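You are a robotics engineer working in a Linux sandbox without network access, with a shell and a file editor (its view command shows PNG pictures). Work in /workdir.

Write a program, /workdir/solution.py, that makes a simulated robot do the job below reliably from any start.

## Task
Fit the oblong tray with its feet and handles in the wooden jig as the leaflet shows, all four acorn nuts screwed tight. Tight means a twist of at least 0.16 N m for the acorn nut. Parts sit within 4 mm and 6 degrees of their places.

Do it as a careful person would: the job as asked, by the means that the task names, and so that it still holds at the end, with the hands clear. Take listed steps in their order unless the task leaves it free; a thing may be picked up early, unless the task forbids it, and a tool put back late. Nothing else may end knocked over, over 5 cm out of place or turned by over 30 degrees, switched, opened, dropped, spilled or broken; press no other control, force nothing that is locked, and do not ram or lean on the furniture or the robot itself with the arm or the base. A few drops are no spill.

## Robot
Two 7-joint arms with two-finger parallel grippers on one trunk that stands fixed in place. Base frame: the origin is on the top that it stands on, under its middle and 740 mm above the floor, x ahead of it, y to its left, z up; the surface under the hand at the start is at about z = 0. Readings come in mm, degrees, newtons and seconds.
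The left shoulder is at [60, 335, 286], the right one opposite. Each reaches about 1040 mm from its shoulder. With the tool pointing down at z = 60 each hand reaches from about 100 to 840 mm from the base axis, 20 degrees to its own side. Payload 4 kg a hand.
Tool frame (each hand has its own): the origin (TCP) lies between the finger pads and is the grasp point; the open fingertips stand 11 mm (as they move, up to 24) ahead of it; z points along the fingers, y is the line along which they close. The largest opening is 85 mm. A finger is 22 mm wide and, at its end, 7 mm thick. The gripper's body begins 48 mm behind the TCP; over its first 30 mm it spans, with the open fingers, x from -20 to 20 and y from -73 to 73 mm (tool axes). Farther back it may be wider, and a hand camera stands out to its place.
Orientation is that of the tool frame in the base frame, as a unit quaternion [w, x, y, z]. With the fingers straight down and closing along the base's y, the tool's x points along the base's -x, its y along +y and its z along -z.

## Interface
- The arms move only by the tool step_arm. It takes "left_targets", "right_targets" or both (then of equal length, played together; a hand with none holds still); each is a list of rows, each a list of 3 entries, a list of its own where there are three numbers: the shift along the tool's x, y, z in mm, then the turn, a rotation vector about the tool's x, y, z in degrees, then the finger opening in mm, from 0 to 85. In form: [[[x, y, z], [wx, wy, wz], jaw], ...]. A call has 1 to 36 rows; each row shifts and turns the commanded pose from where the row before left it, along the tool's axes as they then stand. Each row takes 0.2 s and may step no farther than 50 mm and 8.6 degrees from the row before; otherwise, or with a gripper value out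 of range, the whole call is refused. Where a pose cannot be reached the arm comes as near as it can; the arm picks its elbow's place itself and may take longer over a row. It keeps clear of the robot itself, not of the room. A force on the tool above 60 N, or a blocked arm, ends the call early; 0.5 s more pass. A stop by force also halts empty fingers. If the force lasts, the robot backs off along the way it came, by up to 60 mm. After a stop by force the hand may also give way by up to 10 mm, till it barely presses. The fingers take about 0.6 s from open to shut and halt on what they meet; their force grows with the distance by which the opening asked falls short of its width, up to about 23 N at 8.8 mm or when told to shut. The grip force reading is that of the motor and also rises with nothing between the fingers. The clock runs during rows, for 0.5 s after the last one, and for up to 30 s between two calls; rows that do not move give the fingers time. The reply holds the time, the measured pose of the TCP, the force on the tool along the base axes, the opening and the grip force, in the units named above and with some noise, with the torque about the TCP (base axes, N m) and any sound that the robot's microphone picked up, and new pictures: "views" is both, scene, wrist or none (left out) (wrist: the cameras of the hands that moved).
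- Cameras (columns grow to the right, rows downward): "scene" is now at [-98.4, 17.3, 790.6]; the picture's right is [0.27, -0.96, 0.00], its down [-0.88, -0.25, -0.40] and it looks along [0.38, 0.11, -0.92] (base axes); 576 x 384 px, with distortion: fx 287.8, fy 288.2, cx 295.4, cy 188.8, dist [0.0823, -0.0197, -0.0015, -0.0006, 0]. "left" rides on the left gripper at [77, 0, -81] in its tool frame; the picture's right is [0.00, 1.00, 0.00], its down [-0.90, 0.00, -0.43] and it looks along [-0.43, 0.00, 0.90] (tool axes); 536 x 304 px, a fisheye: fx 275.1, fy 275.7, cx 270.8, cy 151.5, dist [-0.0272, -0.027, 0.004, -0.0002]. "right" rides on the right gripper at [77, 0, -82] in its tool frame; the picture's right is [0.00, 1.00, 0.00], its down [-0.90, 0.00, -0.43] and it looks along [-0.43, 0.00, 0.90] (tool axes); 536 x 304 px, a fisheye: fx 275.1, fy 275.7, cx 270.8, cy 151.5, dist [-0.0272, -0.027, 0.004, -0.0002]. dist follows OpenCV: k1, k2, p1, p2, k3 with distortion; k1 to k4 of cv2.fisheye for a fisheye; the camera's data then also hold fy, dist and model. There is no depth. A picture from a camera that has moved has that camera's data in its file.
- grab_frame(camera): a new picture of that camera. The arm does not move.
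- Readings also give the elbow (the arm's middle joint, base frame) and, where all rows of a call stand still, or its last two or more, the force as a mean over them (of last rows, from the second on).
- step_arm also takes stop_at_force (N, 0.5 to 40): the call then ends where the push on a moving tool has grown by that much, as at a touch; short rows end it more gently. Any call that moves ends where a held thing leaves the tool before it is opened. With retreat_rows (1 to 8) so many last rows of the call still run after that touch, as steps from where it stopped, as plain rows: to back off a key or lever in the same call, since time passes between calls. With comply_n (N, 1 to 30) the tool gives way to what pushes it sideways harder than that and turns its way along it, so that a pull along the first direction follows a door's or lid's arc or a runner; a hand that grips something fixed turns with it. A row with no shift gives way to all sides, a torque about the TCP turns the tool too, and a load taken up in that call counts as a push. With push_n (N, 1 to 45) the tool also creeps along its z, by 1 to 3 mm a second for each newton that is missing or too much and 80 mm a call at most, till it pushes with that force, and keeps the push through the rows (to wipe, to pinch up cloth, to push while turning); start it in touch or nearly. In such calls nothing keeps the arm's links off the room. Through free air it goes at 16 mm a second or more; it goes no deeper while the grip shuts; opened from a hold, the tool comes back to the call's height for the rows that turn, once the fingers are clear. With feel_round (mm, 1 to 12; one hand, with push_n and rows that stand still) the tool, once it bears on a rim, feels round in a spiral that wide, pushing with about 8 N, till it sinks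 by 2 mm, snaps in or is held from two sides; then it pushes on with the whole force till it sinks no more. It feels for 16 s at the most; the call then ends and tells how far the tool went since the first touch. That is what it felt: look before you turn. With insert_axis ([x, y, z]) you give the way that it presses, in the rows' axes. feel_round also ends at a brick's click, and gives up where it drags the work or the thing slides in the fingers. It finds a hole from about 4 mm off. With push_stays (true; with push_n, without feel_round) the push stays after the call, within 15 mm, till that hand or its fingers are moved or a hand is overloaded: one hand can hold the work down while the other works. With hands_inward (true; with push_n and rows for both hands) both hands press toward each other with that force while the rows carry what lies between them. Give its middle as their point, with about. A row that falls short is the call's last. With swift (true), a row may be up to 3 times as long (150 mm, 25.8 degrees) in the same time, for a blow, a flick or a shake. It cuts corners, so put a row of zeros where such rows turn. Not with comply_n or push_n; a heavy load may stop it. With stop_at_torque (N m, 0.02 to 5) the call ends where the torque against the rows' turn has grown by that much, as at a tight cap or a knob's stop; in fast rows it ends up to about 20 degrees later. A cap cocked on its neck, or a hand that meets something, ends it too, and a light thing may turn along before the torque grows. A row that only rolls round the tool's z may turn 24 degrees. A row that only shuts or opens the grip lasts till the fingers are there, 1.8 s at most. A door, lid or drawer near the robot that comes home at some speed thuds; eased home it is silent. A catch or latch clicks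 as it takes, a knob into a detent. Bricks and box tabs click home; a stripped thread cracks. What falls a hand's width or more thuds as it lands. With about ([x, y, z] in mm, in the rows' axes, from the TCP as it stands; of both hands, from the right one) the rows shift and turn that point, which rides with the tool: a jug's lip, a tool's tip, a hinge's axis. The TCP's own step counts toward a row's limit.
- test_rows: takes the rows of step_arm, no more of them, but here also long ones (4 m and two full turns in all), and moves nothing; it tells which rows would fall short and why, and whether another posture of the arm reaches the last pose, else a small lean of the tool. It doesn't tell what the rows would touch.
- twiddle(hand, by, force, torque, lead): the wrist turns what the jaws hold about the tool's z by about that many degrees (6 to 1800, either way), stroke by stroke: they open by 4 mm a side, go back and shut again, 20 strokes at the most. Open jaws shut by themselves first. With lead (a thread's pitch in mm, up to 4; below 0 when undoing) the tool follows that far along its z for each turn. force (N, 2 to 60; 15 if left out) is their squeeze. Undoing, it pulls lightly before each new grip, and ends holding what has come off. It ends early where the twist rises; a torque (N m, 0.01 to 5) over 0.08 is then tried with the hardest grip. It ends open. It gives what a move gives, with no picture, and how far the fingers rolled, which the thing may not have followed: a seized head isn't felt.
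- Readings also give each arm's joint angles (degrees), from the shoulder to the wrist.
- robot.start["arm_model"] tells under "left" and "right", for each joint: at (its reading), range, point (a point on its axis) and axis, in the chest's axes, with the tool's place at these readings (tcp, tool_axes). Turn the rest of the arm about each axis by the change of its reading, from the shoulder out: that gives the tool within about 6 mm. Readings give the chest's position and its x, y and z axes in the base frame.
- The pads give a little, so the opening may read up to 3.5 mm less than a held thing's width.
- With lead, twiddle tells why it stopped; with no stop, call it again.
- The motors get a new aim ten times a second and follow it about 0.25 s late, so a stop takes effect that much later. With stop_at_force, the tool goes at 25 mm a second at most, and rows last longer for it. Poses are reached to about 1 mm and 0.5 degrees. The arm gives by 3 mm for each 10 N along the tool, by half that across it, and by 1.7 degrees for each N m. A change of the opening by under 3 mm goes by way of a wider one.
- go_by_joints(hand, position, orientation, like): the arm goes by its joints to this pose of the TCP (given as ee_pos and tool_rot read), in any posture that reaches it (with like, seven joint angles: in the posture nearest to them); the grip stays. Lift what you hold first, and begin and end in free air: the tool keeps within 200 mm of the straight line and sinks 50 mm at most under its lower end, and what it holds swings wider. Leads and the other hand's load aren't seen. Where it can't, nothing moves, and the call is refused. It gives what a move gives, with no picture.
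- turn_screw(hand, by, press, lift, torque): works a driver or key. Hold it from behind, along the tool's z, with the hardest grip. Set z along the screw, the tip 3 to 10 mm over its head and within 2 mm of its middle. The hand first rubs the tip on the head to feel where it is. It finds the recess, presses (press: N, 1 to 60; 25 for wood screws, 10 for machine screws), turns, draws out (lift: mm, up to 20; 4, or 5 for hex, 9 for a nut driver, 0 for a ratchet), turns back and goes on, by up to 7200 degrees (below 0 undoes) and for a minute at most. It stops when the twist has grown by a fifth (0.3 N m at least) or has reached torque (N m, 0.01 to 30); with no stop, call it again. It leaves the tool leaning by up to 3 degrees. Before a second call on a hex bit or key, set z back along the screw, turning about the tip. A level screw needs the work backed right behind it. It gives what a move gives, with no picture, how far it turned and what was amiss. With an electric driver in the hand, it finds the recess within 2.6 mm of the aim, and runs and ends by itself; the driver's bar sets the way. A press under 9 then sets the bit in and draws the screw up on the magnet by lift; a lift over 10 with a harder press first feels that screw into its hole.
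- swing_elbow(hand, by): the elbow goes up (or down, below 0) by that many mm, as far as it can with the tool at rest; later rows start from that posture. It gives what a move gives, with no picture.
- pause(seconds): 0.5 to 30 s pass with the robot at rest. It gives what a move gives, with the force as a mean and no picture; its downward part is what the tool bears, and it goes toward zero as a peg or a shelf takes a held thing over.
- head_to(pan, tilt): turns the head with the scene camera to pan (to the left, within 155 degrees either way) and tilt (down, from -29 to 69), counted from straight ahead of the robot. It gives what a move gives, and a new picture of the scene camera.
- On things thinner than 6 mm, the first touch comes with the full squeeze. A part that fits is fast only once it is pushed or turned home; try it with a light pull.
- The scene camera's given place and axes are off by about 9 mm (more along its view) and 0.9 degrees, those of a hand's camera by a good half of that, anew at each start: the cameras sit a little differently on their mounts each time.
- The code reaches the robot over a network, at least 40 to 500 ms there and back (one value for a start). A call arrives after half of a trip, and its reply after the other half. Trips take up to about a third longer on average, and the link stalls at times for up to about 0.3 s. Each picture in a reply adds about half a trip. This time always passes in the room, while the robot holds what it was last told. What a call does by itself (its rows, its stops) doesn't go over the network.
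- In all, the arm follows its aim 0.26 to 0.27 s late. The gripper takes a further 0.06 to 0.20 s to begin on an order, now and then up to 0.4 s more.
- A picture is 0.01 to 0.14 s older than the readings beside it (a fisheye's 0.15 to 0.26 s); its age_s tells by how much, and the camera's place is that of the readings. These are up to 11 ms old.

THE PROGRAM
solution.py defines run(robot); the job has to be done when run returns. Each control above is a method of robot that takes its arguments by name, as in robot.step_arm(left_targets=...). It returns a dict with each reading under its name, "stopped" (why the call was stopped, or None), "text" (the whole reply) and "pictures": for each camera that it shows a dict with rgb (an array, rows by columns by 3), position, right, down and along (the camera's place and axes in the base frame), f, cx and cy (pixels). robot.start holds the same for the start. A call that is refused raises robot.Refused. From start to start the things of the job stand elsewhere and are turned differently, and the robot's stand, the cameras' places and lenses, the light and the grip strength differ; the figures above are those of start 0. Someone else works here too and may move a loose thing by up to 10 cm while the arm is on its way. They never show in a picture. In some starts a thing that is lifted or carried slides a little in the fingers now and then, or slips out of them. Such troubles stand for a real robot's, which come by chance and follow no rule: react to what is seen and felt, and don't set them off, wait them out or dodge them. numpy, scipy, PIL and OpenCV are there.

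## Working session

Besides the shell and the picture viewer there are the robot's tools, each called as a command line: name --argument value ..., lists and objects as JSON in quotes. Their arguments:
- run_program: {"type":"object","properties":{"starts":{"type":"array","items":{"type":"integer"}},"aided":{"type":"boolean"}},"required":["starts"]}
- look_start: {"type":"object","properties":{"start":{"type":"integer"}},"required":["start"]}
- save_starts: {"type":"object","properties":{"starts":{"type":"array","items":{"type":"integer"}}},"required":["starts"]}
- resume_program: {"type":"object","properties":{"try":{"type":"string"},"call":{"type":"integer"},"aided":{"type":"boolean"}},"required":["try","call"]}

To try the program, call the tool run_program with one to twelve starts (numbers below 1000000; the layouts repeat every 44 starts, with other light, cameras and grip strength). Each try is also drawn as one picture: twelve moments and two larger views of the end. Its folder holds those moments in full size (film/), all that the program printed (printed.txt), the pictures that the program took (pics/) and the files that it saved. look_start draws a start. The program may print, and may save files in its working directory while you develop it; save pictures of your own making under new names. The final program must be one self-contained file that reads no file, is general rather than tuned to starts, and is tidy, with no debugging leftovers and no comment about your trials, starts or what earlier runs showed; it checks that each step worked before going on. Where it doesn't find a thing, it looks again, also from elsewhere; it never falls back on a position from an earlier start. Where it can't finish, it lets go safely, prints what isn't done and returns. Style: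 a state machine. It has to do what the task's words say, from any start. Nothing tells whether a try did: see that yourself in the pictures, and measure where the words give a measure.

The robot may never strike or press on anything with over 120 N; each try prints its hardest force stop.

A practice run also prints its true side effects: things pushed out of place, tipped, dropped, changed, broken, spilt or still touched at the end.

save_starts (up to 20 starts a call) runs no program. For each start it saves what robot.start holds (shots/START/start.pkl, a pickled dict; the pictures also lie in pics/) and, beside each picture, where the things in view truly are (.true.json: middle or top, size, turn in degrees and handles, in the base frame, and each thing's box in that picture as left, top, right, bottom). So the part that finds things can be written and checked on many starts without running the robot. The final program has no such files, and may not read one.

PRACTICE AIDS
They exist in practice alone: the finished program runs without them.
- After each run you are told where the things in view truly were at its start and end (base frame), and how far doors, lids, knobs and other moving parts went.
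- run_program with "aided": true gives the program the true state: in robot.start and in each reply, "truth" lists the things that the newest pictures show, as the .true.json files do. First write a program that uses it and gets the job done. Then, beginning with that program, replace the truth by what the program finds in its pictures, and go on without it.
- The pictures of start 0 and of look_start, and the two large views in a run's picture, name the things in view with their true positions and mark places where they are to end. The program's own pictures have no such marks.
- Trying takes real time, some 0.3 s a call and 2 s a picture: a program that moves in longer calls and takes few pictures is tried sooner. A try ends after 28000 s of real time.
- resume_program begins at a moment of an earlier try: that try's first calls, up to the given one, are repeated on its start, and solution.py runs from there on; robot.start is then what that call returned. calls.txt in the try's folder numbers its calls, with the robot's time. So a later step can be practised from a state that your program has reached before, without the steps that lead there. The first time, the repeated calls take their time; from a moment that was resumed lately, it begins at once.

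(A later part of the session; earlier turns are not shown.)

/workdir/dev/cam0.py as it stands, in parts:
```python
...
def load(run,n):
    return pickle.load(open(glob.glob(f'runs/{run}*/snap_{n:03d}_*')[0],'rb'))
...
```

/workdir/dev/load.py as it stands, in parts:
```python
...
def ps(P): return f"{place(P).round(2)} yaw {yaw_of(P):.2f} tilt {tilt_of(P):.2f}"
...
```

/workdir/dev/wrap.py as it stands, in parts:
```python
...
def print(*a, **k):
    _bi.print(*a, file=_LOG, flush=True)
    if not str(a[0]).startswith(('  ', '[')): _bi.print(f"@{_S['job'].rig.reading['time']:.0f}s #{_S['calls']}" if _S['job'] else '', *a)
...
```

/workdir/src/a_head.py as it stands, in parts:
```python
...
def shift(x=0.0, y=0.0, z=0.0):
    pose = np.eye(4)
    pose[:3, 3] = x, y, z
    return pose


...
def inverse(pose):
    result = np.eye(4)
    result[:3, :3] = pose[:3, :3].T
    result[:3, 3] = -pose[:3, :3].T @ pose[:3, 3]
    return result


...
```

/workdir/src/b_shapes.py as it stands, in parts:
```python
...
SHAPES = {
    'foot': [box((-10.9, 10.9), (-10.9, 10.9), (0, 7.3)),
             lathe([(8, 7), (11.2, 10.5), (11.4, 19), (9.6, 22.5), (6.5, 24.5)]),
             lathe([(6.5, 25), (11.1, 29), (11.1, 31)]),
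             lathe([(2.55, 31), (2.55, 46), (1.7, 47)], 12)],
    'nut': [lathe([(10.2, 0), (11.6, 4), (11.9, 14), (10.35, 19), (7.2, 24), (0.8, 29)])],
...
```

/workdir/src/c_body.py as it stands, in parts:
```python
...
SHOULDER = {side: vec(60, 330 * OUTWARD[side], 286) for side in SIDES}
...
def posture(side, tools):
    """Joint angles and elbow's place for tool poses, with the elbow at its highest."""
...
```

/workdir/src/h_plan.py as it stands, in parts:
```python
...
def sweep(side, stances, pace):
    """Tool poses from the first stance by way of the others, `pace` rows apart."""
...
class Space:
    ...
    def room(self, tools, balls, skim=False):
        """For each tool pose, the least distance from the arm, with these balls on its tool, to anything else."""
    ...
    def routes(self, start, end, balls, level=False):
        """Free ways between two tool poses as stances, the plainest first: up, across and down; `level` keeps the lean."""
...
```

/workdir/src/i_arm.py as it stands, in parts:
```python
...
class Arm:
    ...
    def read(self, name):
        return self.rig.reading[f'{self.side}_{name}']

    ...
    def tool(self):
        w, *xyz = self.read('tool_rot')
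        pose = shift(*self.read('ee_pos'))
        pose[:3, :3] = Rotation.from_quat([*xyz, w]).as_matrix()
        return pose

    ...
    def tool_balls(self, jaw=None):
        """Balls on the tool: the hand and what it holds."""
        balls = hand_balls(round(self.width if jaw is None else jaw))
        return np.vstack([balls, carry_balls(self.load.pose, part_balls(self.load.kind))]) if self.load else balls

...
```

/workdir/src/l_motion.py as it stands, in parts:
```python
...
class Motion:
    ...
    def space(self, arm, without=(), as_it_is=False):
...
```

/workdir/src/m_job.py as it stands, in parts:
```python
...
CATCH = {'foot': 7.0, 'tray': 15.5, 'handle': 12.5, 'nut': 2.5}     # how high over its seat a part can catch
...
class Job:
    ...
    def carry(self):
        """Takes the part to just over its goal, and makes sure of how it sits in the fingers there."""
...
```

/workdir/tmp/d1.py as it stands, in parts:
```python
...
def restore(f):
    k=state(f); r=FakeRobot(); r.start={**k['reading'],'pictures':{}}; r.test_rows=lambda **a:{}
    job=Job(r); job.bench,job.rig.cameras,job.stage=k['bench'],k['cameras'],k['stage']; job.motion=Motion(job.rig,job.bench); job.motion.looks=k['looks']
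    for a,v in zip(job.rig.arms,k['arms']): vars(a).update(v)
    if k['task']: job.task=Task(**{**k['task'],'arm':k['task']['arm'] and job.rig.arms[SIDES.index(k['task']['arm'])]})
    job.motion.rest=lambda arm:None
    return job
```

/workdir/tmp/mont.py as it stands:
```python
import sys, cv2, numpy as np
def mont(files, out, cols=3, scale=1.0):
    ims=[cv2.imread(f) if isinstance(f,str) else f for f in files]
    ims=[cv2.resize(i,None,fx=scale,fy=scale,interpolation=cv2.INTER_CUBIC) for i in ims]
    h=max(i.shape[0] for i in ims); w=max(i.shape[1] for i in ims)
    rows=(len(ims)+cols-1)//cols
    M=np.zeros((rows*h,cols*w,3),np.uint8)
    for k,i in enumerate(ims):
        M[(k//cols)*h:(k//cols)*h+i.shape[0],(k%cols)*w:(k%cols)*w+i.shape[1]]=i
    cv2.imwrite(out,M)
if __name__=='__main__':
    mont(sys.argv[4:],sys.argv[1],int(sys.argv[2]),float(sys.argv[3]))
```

View /workdir/runs/027_start0/film.png

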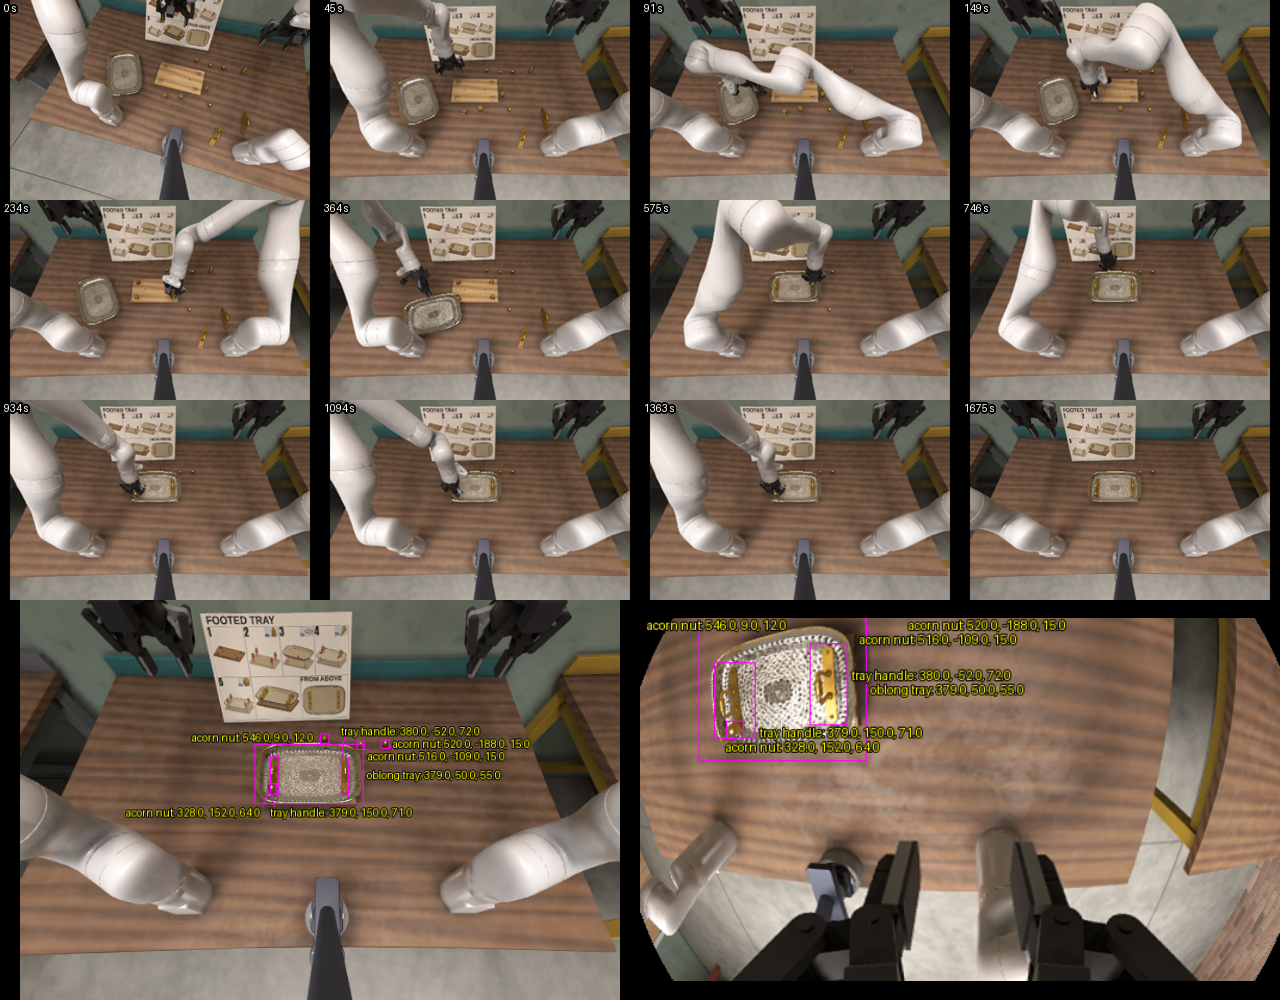

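```bash
cd /workdir && grep -h -n "leant\|blocked\|swing {" runs/027_start*/log.txt | cut -c1-330 | grep -v "now off [0-9]\.0\|now off [0-4][0-9]\.0" | head -60; cat dev/load.py; cat tmp/d1.py; cat tmp/looks.py
```

```text
5:      swing {'hand': 'left', 'by': 6.03449779100697} now off 52.0
6:      swing {'hand': 'left', 'by': 8.261885047543046} now off 51.0
7:      swing {'hand': 'left', 'by': 10.929267077771556} now off 65.0
11:      swing {'hand': 'right', 'by': 9.376438073170789} now off 50.0
12:      swing {'hand': 'right', 'by': 16.906770591794384} now off 50.0
34:      swing {'hand': 'right', 'by': 6.543382253202822} now off 50.0
106:      swing {'hand': 'left', 'by': 23.334824272095943} now off 111.0
107:      #221 step_arm {'the left upper arm leant on something, up to 8 N': ''}
108:      #222 step_arm {'the left upper arm leant on something, up to 35 N': '', 'heard': 'thud', 'hardest press of base, trunk or arm so far': '35 N', 'STOP': 'stopped in row 27 (left hand): the held thing left the tool; the commanded pose is now the measured one'}
257:      swing {'hand': 'left', 'by': 27.97207506163261} now off 61.0
299:      swing {'hand': 'left', 'by': 6.885759901785718} now off 59.0
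5:      swing {'hand': 'left', 'by': 9.7364644772681} now off 51.0
6:      swing {'hand': 'left', 'by': 15.139772839794432} now off 54.0
137:      swing {'hand': 'left', 'by': 19.813229827413238} now off 52.0
7:      swing {'hand': 'right', 'by': 6.104905174082319} now off 68.0
10:      swing {'hand': 'right', 'by': 15.875900828440763} now off 52.0
166:      swing {'hand': 'right', 'by': 7.680231203456401} now off 54.0
276:      swing {'hand': 'right', 'by': 11.08716602047923} now off 65.0
123:      swing {'hand': 'left', 'by': 28.611580703417303} now off 52.0
147:      swing {'hand': 'right', 'by': 35.59072214394894} now off 57.0
155:      swing {'hand': 'right', 'by': 24.137647597478235} now off 61.0
5:      swing {'hand': 'left', 'by': 6.7081283496978585} now off 55.0
6:      swing {'hand': 'left', 'by': 7.202351139540156} now off 58.0
7:      swing {'hand': 'left', 'by': 15.158544895694945} now off 58.0
9:      swing {'hand': 'right', 'by': 18.41632388371113} now off 52.0
10:      swing {'hand': 'right', 'by': 16.312249949007537} now off 58.0
74:      swing {'hand': 'left', 'by': 11.109179347152576} now off 53.0
124:      swing {'hand': 'right', 'by': 24.497386810989383} now off 61.0
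132:      swing {'hand': 'left', 'by': 6.246672581970529} now off 59.0
152:      swing {'hand': 'right', 'by': 10.571958840783964} now off 86.0
200:      swing {'hand': 'right', 'by': 22.92264358319119} now off 56.0
214:      swing {'hand': 'left', 'by': 109.31961659632293} now off 66.0
216:      swing {'hand': 'left', 'by': 13.301705397544083} now off 89.0
226:      swing {'hand': 'left', 'by': 33.6913599309147} now off 74.0
230:      swing {'hand': 'left', 'by': 44.7696015628527} now off 66.0
232:      swing {'hand': 'left', 'by': 7.810040103467486} now off 51.0
235:      swing {'hand': 'left', 'by': 9.236820113462954} now off 67.0
239:      swing {'hand': 'right', 'by': 14.297480922139243} now off 56.0
242:      swing {'hand': 'left', 'by': 33.616997474389564} now off 69.0
247:      swing {'hand': 'left', 'by': 9.703608930715632} now off 68.0
254:      swing {'hand': 'left', 'by': 12.933457565418166} now off 64.0
6:      swing {'hand': 'left', 'by': 4.2187323660220954} now off 68.0
7:      swing {'hand': 'left', 'by': 14.602984824348937} now off 54.0
8:      swing {'hand': 'left', 'by': 9.204019042417599} now off 60.0
11:      swing {'hand': 'right', 'by': 13.026937093720903} now off 59.0
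116:      swing {'hand': 'left', 'by': 8.630823426849815} now off 57.0
134:      swing {'hand': 'right', 'by': 6.225214674760309} now off 61.0
148:      swing {'hand': 'left', 'by': 14.580190377586177} now off 73.0
160:      swing {'hand': 'right', 'by': 7.847413604281314} now off 66.0
176:      swing {'hand': 'left', 'by': 4.192120084599765} now off 70.0
192:      swing {'hand': 'right', 'by': 7.52055071541281} now off 52.0
254:      swing {'hand': 'right', 'by': 4.632282775855401} now off 62.0
6:      swing {'hand': 'left', 'by': 15.700904176518634} now off 53.0
61:      swing {'hand': 'right', 'by': 5.217663561723839} now off 64.0
178:      swing {'hand': 'left', 'by': 54.80800234374988} now off 73.0
5:      swing {'hand': 'left', 'by': 10.457846289860072} now off 56.0
6:      swing {'hand': 'left', 'by': 19.066540823428113} now off 56.0
40:      swing {'hand': 'right', 'by': 5.81675491517592} now off 55.0
5:      swing {'hand': 'left', 'by': 12.753516219805988} now off 54.0
9:      swing {'hand': 'right', 'by': 10.514150934051372} now off 61.0
import glob as _g, sys as _s, pickle, json, time
_s.path.insert(0,'/workdir/tmp')
from mont import mont
for _f in sorted(_g.glob('/workdir/src/[a-z]_*.py')): exec(compile(open(_f).read(),_f,'exec'))
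np.set_printoptions(precision=2,suppress=True,linewidth=200)
def start(s): return pickle.load(open(f'/workdir/shots/{s}/start.pkl','rb'))
def snap(r,n):
    d=pickle.load(open(_g.glob(f'/workdir/runs/{r:03d}*/snap_{n:03d}_*')[0],'rb')); return d
def truth(s):
    out=[]
    for c in('scene','left','right'):
        for t in json.load(open(f'/workdir/shots/{s}/pics/000_{c}.true.json'))['things']:
            if not any(t['name']==o['name'] and np.allclose(t['centre'],o['centre'],atol=3) for o in out): out.append(t)
    return out
def tool_of(r,side):
    q=r[side+'_tool_rot']; T=shift(*r[side+'_ee_pos']); T[:3,:3]=Rotation.from_quat([*q[1:],q[0]]).as_matrix(); return T
MOUNT0={'left':vec(3.54,-12.16,-10.15,-0.49,-0.5,0.04),'right':vec(-0.75,-0.72,0.02,-0.27,0,-0.26),'scene':vec(1.96,-0.7,8,-0.26,0.17,0.1)}
_cams={}
def cams(s):
    if s not in _cams:
        st=start(s); _cams[s]={c:Camera(table_colour(st['pictures'][c]),MOUNT0[c].copy() if s==0 else np.zeros(6)) for c in('scene','left','right')}
    return _cams[s]
def mkview(pic,r,name,cam):
    B=[TRUNK]; blocks=[]
    for side in SIDES:
        T=tool_of(r,side); w=min(85,max(0,r[side+'_gripper_width']))
        if side==name: blocks=[carry(T,b) for b in finger_blocks(w)]
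        else: B.append(carry_balls(T,hand_balls(round(w))))
        B.append(link_balls(side,vec(*r[side+'_elbow']),wrist_of(T)))
    return View(pic,cam,np.vstack(B),blocks)
def startview(s,name):
    st=start(s); return mkview(st['pictures'][name],st,name,cams(s)[name])
def snapview(r,n):
    d=snap(r,n); p=d['pic']
    name='scene' if p['model']!='fisheye' else min(SIDES,key=lambda s:np.linalg.norm(vec(*d['last'][s+'_ee_pos'])-p['position']))
    v=mkview(p,d['last'],name,cams(0)[name]); v.tool=tool_of(d['last'],name) if name!='scene' else None; v.truth=d.get('truth'); v.last=d['last']
    return v
def draw(view,items,k=2,crop=None,reach=1.5):
    im=cv2.resize((255*np.clip(view.picture['rgb']/255.,0,1)**0.75).astype(np.uint8)[...,::-1],None,fx=k,fy=k,interpolation=cv2.INTER_CUBIC)
    for kind,pose in items:
        P,_=edge_points(kind,pose,view.lens)
        for u in view.lens.project(carry(pose,P)): cv2.circle(im,tuple(np.round((u+.5)*k-.5).astype(int)),1 if k>3 else 0,(255,0,0),-1)
        if reach:
            for u in Edges(view,kind,pose,reach).pixels: cv2.circle(im,tuple(np.round((u+.5)*k-.5).astype(int)),1 if k>3 else 0,(0,255,0),-1)
    if crop:
        c=view.lens.project(carry(items[0][1],middle(items[0][0])))*k
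        im=cv2.getRectSubPix(im,crop,(float(round(c[0])),float(round(c[1]))))
    return im
def tpose(t):
    """true pose of an upright thing"""
    return upright(*t['centre'][:2],t['foot_top_z'][0],t['yaw'])
KIND={'tray foot':'foot','oblong tray':'tray','tray handle':'handle','acorn nut':'nut','leaflet':'leaflet'}
def ps(P): return f"{place(P).round(2)} yaw {yaw_of(P):.2f} tilt {tilt_of(P):.2f}"
def home(side): return upright(340,260*OUTWARD[side],450,180)@DOWN
def parked(side):
    T=home(side); return np.vstack([carry_balls(T,hand_balls(40)),link_balls(side,posture(side,T)[1],wrist_of(T))])
def truebench(s,L=None):
    L=L or pickle.load(open('/workdir/dev/layouts.pkl','rb')); l=L[s]; T=truth(s)
    tray=[tpose(t) for t in T if 'oblong' in t['name']][0]
    lf=[tpose(t) for t in T if 'leaflet' in t['name']][0]
    jig=l.get('cjig')
    if jig is None: jig=shift(*(place(tray)-place(l['tray']))*(0.8,0.8,0))@l['jig']
    b=Bench(l['top'],jig,lf,l.get('cwall',l['wall']@shift(y=10)))
    b.loose=[Thing(KIND[t['name']],tpose(t)) for t in T if KIND.get(t['name']) in SEAT_HEIGHT]; b.slots=slots_of(jig)
    return b
import zlib
def look(run,n,final_mount=True):
    D=_g.glob(f'/workdir/runs/{run}*')[0]; d=pickle.loads(zlib.decompress(open(f'{D}/look_{n:03d}.pkl','rb').read()))
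    d['pic']['rgb']=cv2.imdecode(d['pic']['rgb'],1); mount=d['mount']
    if final_mount and not mount.any():
        st=sorted(_g.glob(f'{D}/state_*'))
        if st: mount=state(st[0])['cameras'][d['name']].mount
    v=mkview(d['pic'],d['last'],d['name'],Camera(d['wood'],mount)); v.d=d; v.truth=d['truth']; v.number=n
    if d['name']!='scene': v.tool=tool_of(d['last'],d['name'])
    if d['bench']:
        B=d['bench']; v.bench=Bench(B['top'].astype(float),B['jig'],B['leaflet'],B['wall'],[Thing(*p) for p in B['loose']],slots_of(B['jig']))
        for s,f in zip(v.bench.slots,B['filled']): s.filled=f
    return v
class _U(pickle.Unpickler):
    def persistent_load(self,n): return globals()[n]
def state(f):
    import io; return _U(io.BytesIO(zlib.decompress(open(f,'rb').read()))).load()
exec(open('dev/load.py').read())
import glob
class FakeRobot:
    class Refused(Exception): pass
def restore(f):
    k=state(f); r=FakeRobot(); r.start={**k['reading'],'pictures':{}}; r.test_rows=lambda **a:{}
    job=Job(r); job.bench,job.rig.cameras,job.stage=k['bench'],k['cameras'],k['stage']; job.motion=Motion(job.rig,job.bench); job.motion.looks=k['looks']
    for a,v in zip(job.rig.arms,k['arms']): vars(a).update(v)
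    if k['task']: job.task=Task(**{**k['task'],'arm':k['task']['arm'] and job.rig.arms[SIDES.index(k['task']['arm'])]})
    job.motion.rest=lambda arm:None
    return job
exec(open('dev/load.py').read())
import sys
cols=int(sys.argv[1]); sc=float(sys.argv[2]); ims=[]
for a in sys.argv[3:]:
    r,n=a.split(':')
    for k in n.split(','):
        for j in (range(int(k.split('-')[0]),int(k.split('-')[1])+1) if '-' in k else [int(k)]):
            v=look(r,j); im=(255*(v.picture['rgb'][...,::-1]/255.)**0.8).astype(np.uint8).copy(); cv2.putText(im,f"{r} L{j} {v.d['state']} {v.d['name']}",(5,15),0,0.5,(0,255,0)); ims.append(im)
mont(ims,'tmp/m.png',cols,sc)
```

```bash
cd /workdir && cat > tmp/r1.py <<'E'
exec(open('tmp/d1.py').read())
import sys
job=restore(glob.glob(sys.argv[1])[0]); t=job.task; arm=t.arm
print('tool',ps(arm.aim),'load',ps(arm.tool@arm.load.pose), 'joints',arm.read('joint angles'), posture(arm.side,arm.tool)[0])
kind,goal=arm.load.kind,t.transfer.goal
end=shift(z=CATCH[kind]+16)@goal@inverse(arm.load.pose)
sp=job.motion.space(arm,as_it_is=True); balls=arm.tool_balls(max(arm.jaw,arm.width))
route=next(sp.routes(arm.aim,end,balls,level=kind=='tray'))
print(np.array(route))
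way=sweep(arm.side,route,0.5)
rooms=sp.room(way,balls)
for i,(w,r) in enumerate(zip(way,rooms)):
    if i%2==0:
        P=w@arm.load.pose; pts=carry(P,SHAPES[kind][0]); d=np.linalg.norm(pts[:,:2]-SHOULDER[arm.side][:2],axis=1).min()
        print(i,ps(P),'room %.1f'%r,'to post %.0f'%d,posture(arm.side,w)[0].round())
E
python3 tmp/r1.py 'runs/027_start0/state_0218_carry*'; sed -n 218,224p runs/027_start0/calls.txt | cut -c1-250; grep -n "^\[39[0-9]s\|^\[4[0-4][0-9]s" -A6 runs/027_start9/log.txt | cut -c1-330 | head -80
```

```text
tool [283.43 466.31  38.95] yaw -154.82 tilt 147.06 load [326.72 374.73  14.17] yaw 25.12 tilt 0.49 joints [-38.1, 43.7, 33.8, 130.9, -58.1, 57.3, -83.6] [ -62.19   39.92    0.    129.84  -42.68   39.78 -102.76]
[[ 62.26 326.18  38.95 322.92 -32.94   0.01]
 [ 62.26 326.18 395.35 322.92 -32.94   0.01]
 [ 62.26 420.   395.35 322.92 -32.94   0.01]
 [-79.39 420.   395.54 169.45 -32.38  -0.  ]
 [-79.39 285.04 395.54 169.45 -32.38  -0.  ]
 [-79.39 285.04 100.6  169.45 -32.38  -0.  ]]
0 [326.44 374.7   13.86] yaw 25.11 tilt 0.57 room 13.6 to post 116 [ -62.   40.    0.  130.  -43.   40. -103.]
2 [326.44 374.7   55.79] yaw 25.11 tilt 0.57 room 55.5 to post 116 [ -62.   33.    0.  129.  -37.   46. -110.]
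4 [326.44 374.7   97.72] yaw 25.11 tilt 0.57 room 65.7 to post 116 [ -62.   26.    0.  127.  -33.   53. -117.]
6 [326.44 374.7  139.65] yaw 25.11 tilt 0.57 room 65.6 to post 116 [ -62.   20.    0.  125.  -30.   60. -122.]
8 [326.44 374.7  181.58] yaw 25.11 tilt 0.57 room 65.5 to post 116 [ -62.   15.    0.  121.  -28.   68. -127.]
10 [326.44 374.7  223.51] yaw 25.11 tilt 0.57 room 46.6 to post 116 [ -62.   11.    0.  117.  -27.   75. -131.]
12 [326.44 374.7  265.44] yaw 25.11 tilt 0.57 room 37.3 to post 116 [ -62.    7.    0.  112.  -26.   83. -135.]
14 [326.44 374.7  307.36] yaw 25.11 tilt 0.57 room 41.0 to post 116 [ -62.    4.    0.  107.  -26.   90. -138.]
16 [326.44 374.7  349.29] yaw 25.11 tilt 0.57 room 56.5 to post 116 [ -62.    3.    0.  101.  -26.   97. -142.]
18 [335.18 391.31 370.26] yaw 25.11 tilt 0.57 room 80.2 to post 129 [ -62.    5.    0.   94.  -26.  101. -143.]
20 [352.65 424.52 370.26] yaw 25.11 tilt 0.57 room 106.0 to post 157 [ -62.   10.    0.   89.  -26.  102. -144.]
22 [370.12 457.74 370.26] yaw 25.11 tilt 0.57 room 132.9 to post 186 [ -62.   15.    0.   82.  -26.  103. -144.]
24 [360.12 431.71 370.24] yaw 17.55 tilt 0.55 room 116.6 to post 168 [ -59.   15.    0.   82.  -25.  105. -141.]
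26 [347.85 408.72 370.22] yaw 9.98 tilt 0.54 room 99.4 to post 148 [ -55.   15.    0.   82.  -24.  106. -137.]
28 [333.81 388.97 370.2 ] yaw 2.41 tilt 0.53 room 81.7 to post 128 [ -51.   15.    0.   82.  -22.  108. -133.]
30 [318.53 372.59 370.17] yaw -5.16 tilt 0.51 room 63.4 to post 108 [ -48.   15.    0.   82.  -20.  109. -129.]
32 [302.56 359.63 370.15] yaw -12.72 tilt 0.50 room 45.3 to post 89 [ -44.   15.    0.   82.  -19.  111. -126.]
34 [286.42 350.07 370.13] yaw -20.29 tilt 0.48 room 29.7 to post 72 [ -40.   15.    0.   82.  -17.  112. -122.]
36 [270.64 343.8  370.11] yaw -27.86 tilt 0.47 room 18.5 to post 57 [ -37.   15.    0.   82.  -15.  113. -117.]
38 [255.71 340.66 370.09] yaw -35.43 tilt 0.45 room 13.1 to post 48 [ -33.   15.    0.   82.  -12.  114. -113.]
40 [242.09 340.41 370.07] yaw -42.99 tilt 0.44 room 14.3 to post 44 [ -30.   15.    0.   82.  -10.  114. -109.]
42 [230.22 342.74 370.05] yaw -50.56 tilt 0.42 room 18.3 to post 45 [ -26.   15.    0.   82.   -8.  115. -105.]
44 [220.45 347.29 370.03] yaw -58.13 tilt 0.41 room 21.8 to post 47 [ -22.   15.    0.   82.   -6.  116. -101.]
46 [213.1  353.66 370.01] yaw -65.69 tilt 0.39 room 23.6 to post 50 [-19.  15.   0.  82.  -3. 116. -96.]
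48 [208.43 361.41 369.99] yaw -73.26 tilt 0.38 room 24.5 to post 52 [-15.  15.   0.  82.  -1. 116. -92.]
50 [206.61 370.05 369.96] yaw -80.83 tilt 0.36 room 24.5 to post 52 [-11.  15.   0.  82.   1. 116. -88.]
52 [207.76 379.08 369.94] yaw -88.40 tilt 0.35 room 23.6 to post 50 [ -8.  15.   0.  82.   4. 116. -83.]
54 [211.91 388.01 369.92] yaw -95.96 tilt 0.34 room 21.2 to post 47 [ -4.  15.   0.  82.   6. 115. -79.]
56 [219.03 396.31 369.9 ] yaw -103.53 tilt 0.32 room 17.7 to post 45 [ -1.  15.   0.  82.   8. 115. -75.]
58 [229.   403.49 369.88] yaw -111.10 tilt 0.31 room 13.7 to post 45 [  3.  15.   0.  82.  11. 114. -70.]
60 [241.64 409.07 369.86] yaw -118.67 tilt 0.29 room 13.2 to post 49 [  7.  15.   0.  82.  13. 114. -66.]
62 [256.7  412.59 369.84] yaw -126.23 tilt 0.28 room 19.3 to post 59 [ 10.  15.   0.  82.  15. 113. -62.]
64 [273.85 413.64 369.82] yaw -133.80 tilt 0.26 room 31.0 to post 74 [ 14.  15.   0.  82.  17. 112. -58.]
66 [292.73 411.86 369.8 ] yaw -141.37 tilt 0.25 room 46.9 to post 91 [ 18.  15.   0.  82.  19. 110. -54.]
68 [312.9  406.94 369.78] yaw -148.93 tilt 0.23 room 65.0 to post 111 [ 21.  15.   0.  82.  20. 109. -50.]
70 [333.9  398.62 369.75] yaw -156.50 tilt 0.22 room 83.4 to post 131 [ 25.  15.   0.  82.  22. 108. -46.]
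72 [355.21 386.73 369.73] yaw -164.07 tilt 0.20 room 101.1 to post 151 [ 29.  15.   0.  82.  24. 106. -43.]
74 [376.3  371.16 369.71] yaw -171.64 tilt 0.19 room 118.2 to post 170 [ 32.  15.   0.  82.  25. 105. -39.]
76 [396.63 351.88 369.69] yaw -179.20 tilt 0.18 room 134.4 to post 188 [ 36.  15.   0.  82.  26. 103. -35.]
78 [415.65 328.91 369.67] yaw 173.23 tilt 0.16 room 149.4 to post 205 [ 39.  15.   0.  82.  27. 101. -32.]
80 [432.79 302.4  369.65] yaw 165.66 tilt 0.15 room 163.0 to post 221 [ 43.  15.   0.  82.  29.  99. -28.]
82 [447.54 272.53 369.63] yaw 158.09 tilt 0.13 room 168.0 to post 238 [ 47.  15.   0.  82.  29.  97. -25.]
84 [459.38 239.57 369.61] yaw 150.53 tilt 0.12 room 158.3 to post 255 [ 50.  15.   0.  82.  30.  95. -21.]
86 [467.84 203.86 369.59] yaw 142.96 tilt 0.10 room 153.8 to post 271 [ 54.  15.   0.  82.  31.  93. -18.]
88 [472.49 165.81 369.57] yaw 135.39 tilt 0.09 room 146.7 to post 288 [ 58.  15.   0.  82.  32.  91. -15.]
90 [472.96 125.88 369.54] yaw 127.83 tilt 0.07 room 125.3 to post 305 [ 61.  15.   0.  82.  32.  89. -11.]
92 [468.93  84.59 369.52] yaw 120.26 tilt 0.06 room 101.9 to post 321 [65. 15.  0. 82. 32. 87. -8.]
94 [460.16  42.49 369.5 ] yaw 112.69 tilt 0.04 room 86.7 to post 338 [68. 15.  0. 82. 33. 85. -5.]
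96 [446.48   0.19 369.48] yaw 105.12 tilt 0.03 room 63.7 to post 354 [72. 15.  0. 82. 33. 83. -1.]
98 [427.79 -41.71 369.46] yaw 97.56 tilt 0.01 room 54.4 to post 371 [76. 15.  0. 82. 33. 81.  2.]
100 [404.08 -82.57 369.44] yaw 89.99 tilt 0.00 room 38.0 to post 386 [79. 15.  0. 82. 32. 79.  5.]
102 [396.98 -44.67 369.44] yaw 89.99 tilt 0.00 room 63.1 to post 355 [79. 10.  0. 88. 33. 78.  5.]
104 [389.88  -6.77 369.44] yaw 89.99 tilt 0.00 room 95.6 to post 324 [79.  4.  0. 94. 33. 77.  4.]
106 [382.78  31.13 369.44] yaw 89.99 tilt 0.00 room 130.7 to post 295 [ 79.  -1.   0. 100.  33.  77.   4.]
108 [379.22  50.08 349.78] yaw 89.99 tilt 0.00 room 140.6 to post 282 [ 79.  -3.   0. 106.  33.  74.   2.]
110 [379.22  50.08 310.45] yaw 89.99 tilt 0.00 room 135.5 to post 282 [ 79.  -1.   0. 112.  35.  67.  -2.]
112 [379.22  50.08 271.13] yaw 89.99 tilt 0.00 room 130.4 to post 282 [ 79.   1.   0. 117.  37.  61.  -8.]
114 [379.22  50.08 231.8 ] yaw 89.99 tilt 0.00 room 125.3 to post 282 [ 79.   4.   0. 122.  40.  55. -14.]
116 [379.22  50.08 192.48] yaw 89.99 tilt 0.00 room 120.2 to post 282 [ 79.   9.   0. 126.  45.  48. -21.]
118 [379.22  50.08 153.15] yaw 89.99 tilt 0.00 room 93.2 to post 282 [ 79.  14.   0. 130.  52.  42. -31.]
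120 [379.22  50.08 113.83] yaw 89.99 tilt 0.00 room 53.9 to post 282 [ 79.  20.   0. 133.  61.  37. -43.]
122 [379.22  50.08  74.5 ] yaw 89.99 tilt 0.00 room 14.6 to post 282 [ 79.  27.   0. 136.  73.  33. -57.]
218 323.9 s step_arm
219 326.1 s swing_elbow
220 326.9 s test_rows
221 334.8 s step_arm
222 340.8 s step_arm
223 341.0 s test_rows
224 344.3 s step_arm
128:[398s #261 cpu32] recover
129:[398s #261 cpu32] choose
130:[398s #261 cpu32] find
131-      fit search L49 tray (325.8 385.0 0.0 y25.7 t0.0) m0.83 s0.71 d[5.8 1.  0.  0.  0.  5.7] err[0.8 -0.0 -0.4 y-0.3 T0 z0]
132:[405s #265 cpu32] choose
133-      plan tray (325.8 385.0 0.0 y25.7 t0.0) q1.00 -> tray: left cost 0.4 skew 0.0 goal (380.7 -0.1 43.0 y90.0 t0.0)
134:[405s #266 cpu33] approach
135-      fit approach L50 tray (326.3 383.8 0.0 y26.0 t0.0) m0.62 s0.58 d[ 0.6 -1.2  0.   0.   0.   0.4] err[1.3 -1.2 -0.4 y0.0 T0 z0]
136:[410s #270 cpu33] grasp
137:[420s #275 cpu33] carry
138-      swing {'hand': 'left', 'by': 24.629894268878388} now off 121.0
139-      #278 step_arm {'the left upper arm leant on something, up to 10 N': ''}
140-      #279 step_arm {'the left upper arm leant on something, up to 34 N': '', 'hardest press of base, trunk or arm so far': '34 N', 'stops so far': 1, 'STOP': 'stopped in row 26 (left hand): the arm was blocked; the commanded pose is now the measured one'}
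141-the left arm was stopped on its way: stopped in row 26 (left hand): the arm was blocked; the commanded pose is now the measured one
142:[437s #279 cpu34] recover
143-      #281 step_arm {'hardest press of base, trunk or arm so far': '34 N', 'stops so far': 1}
144:[442s #281 cpu35] carry
145-      #283 step_arm {'hardest press of base, trunk or arm so far': '34 N', 'stops so far': 1}
146:[444s #283 cpu35] set_down
147-      #284 step_arm {'hardest press of base, trunk or arm so far': '34 N', 'stops so far': 1}
148-      #285 step_arm {'hardest press of base, trunk or arm so far': '34 N', 'stops so far': 1}
149-      lowered: off goal [-0.1  0.2 10.3 -0.1 -0.5 -0. ] F[0.5, 0.4, -2.1] w2.7 touch
150-      #286 step_arm {'hardest press of base, trunk or arm so far': '34 N', 'stops so far': 1}
151-      #287 step_arm {'hardest press of base, trunk or arm so far': '34 N', 'stops so far': 1}
152-[451s #287 cpu35] choose
```

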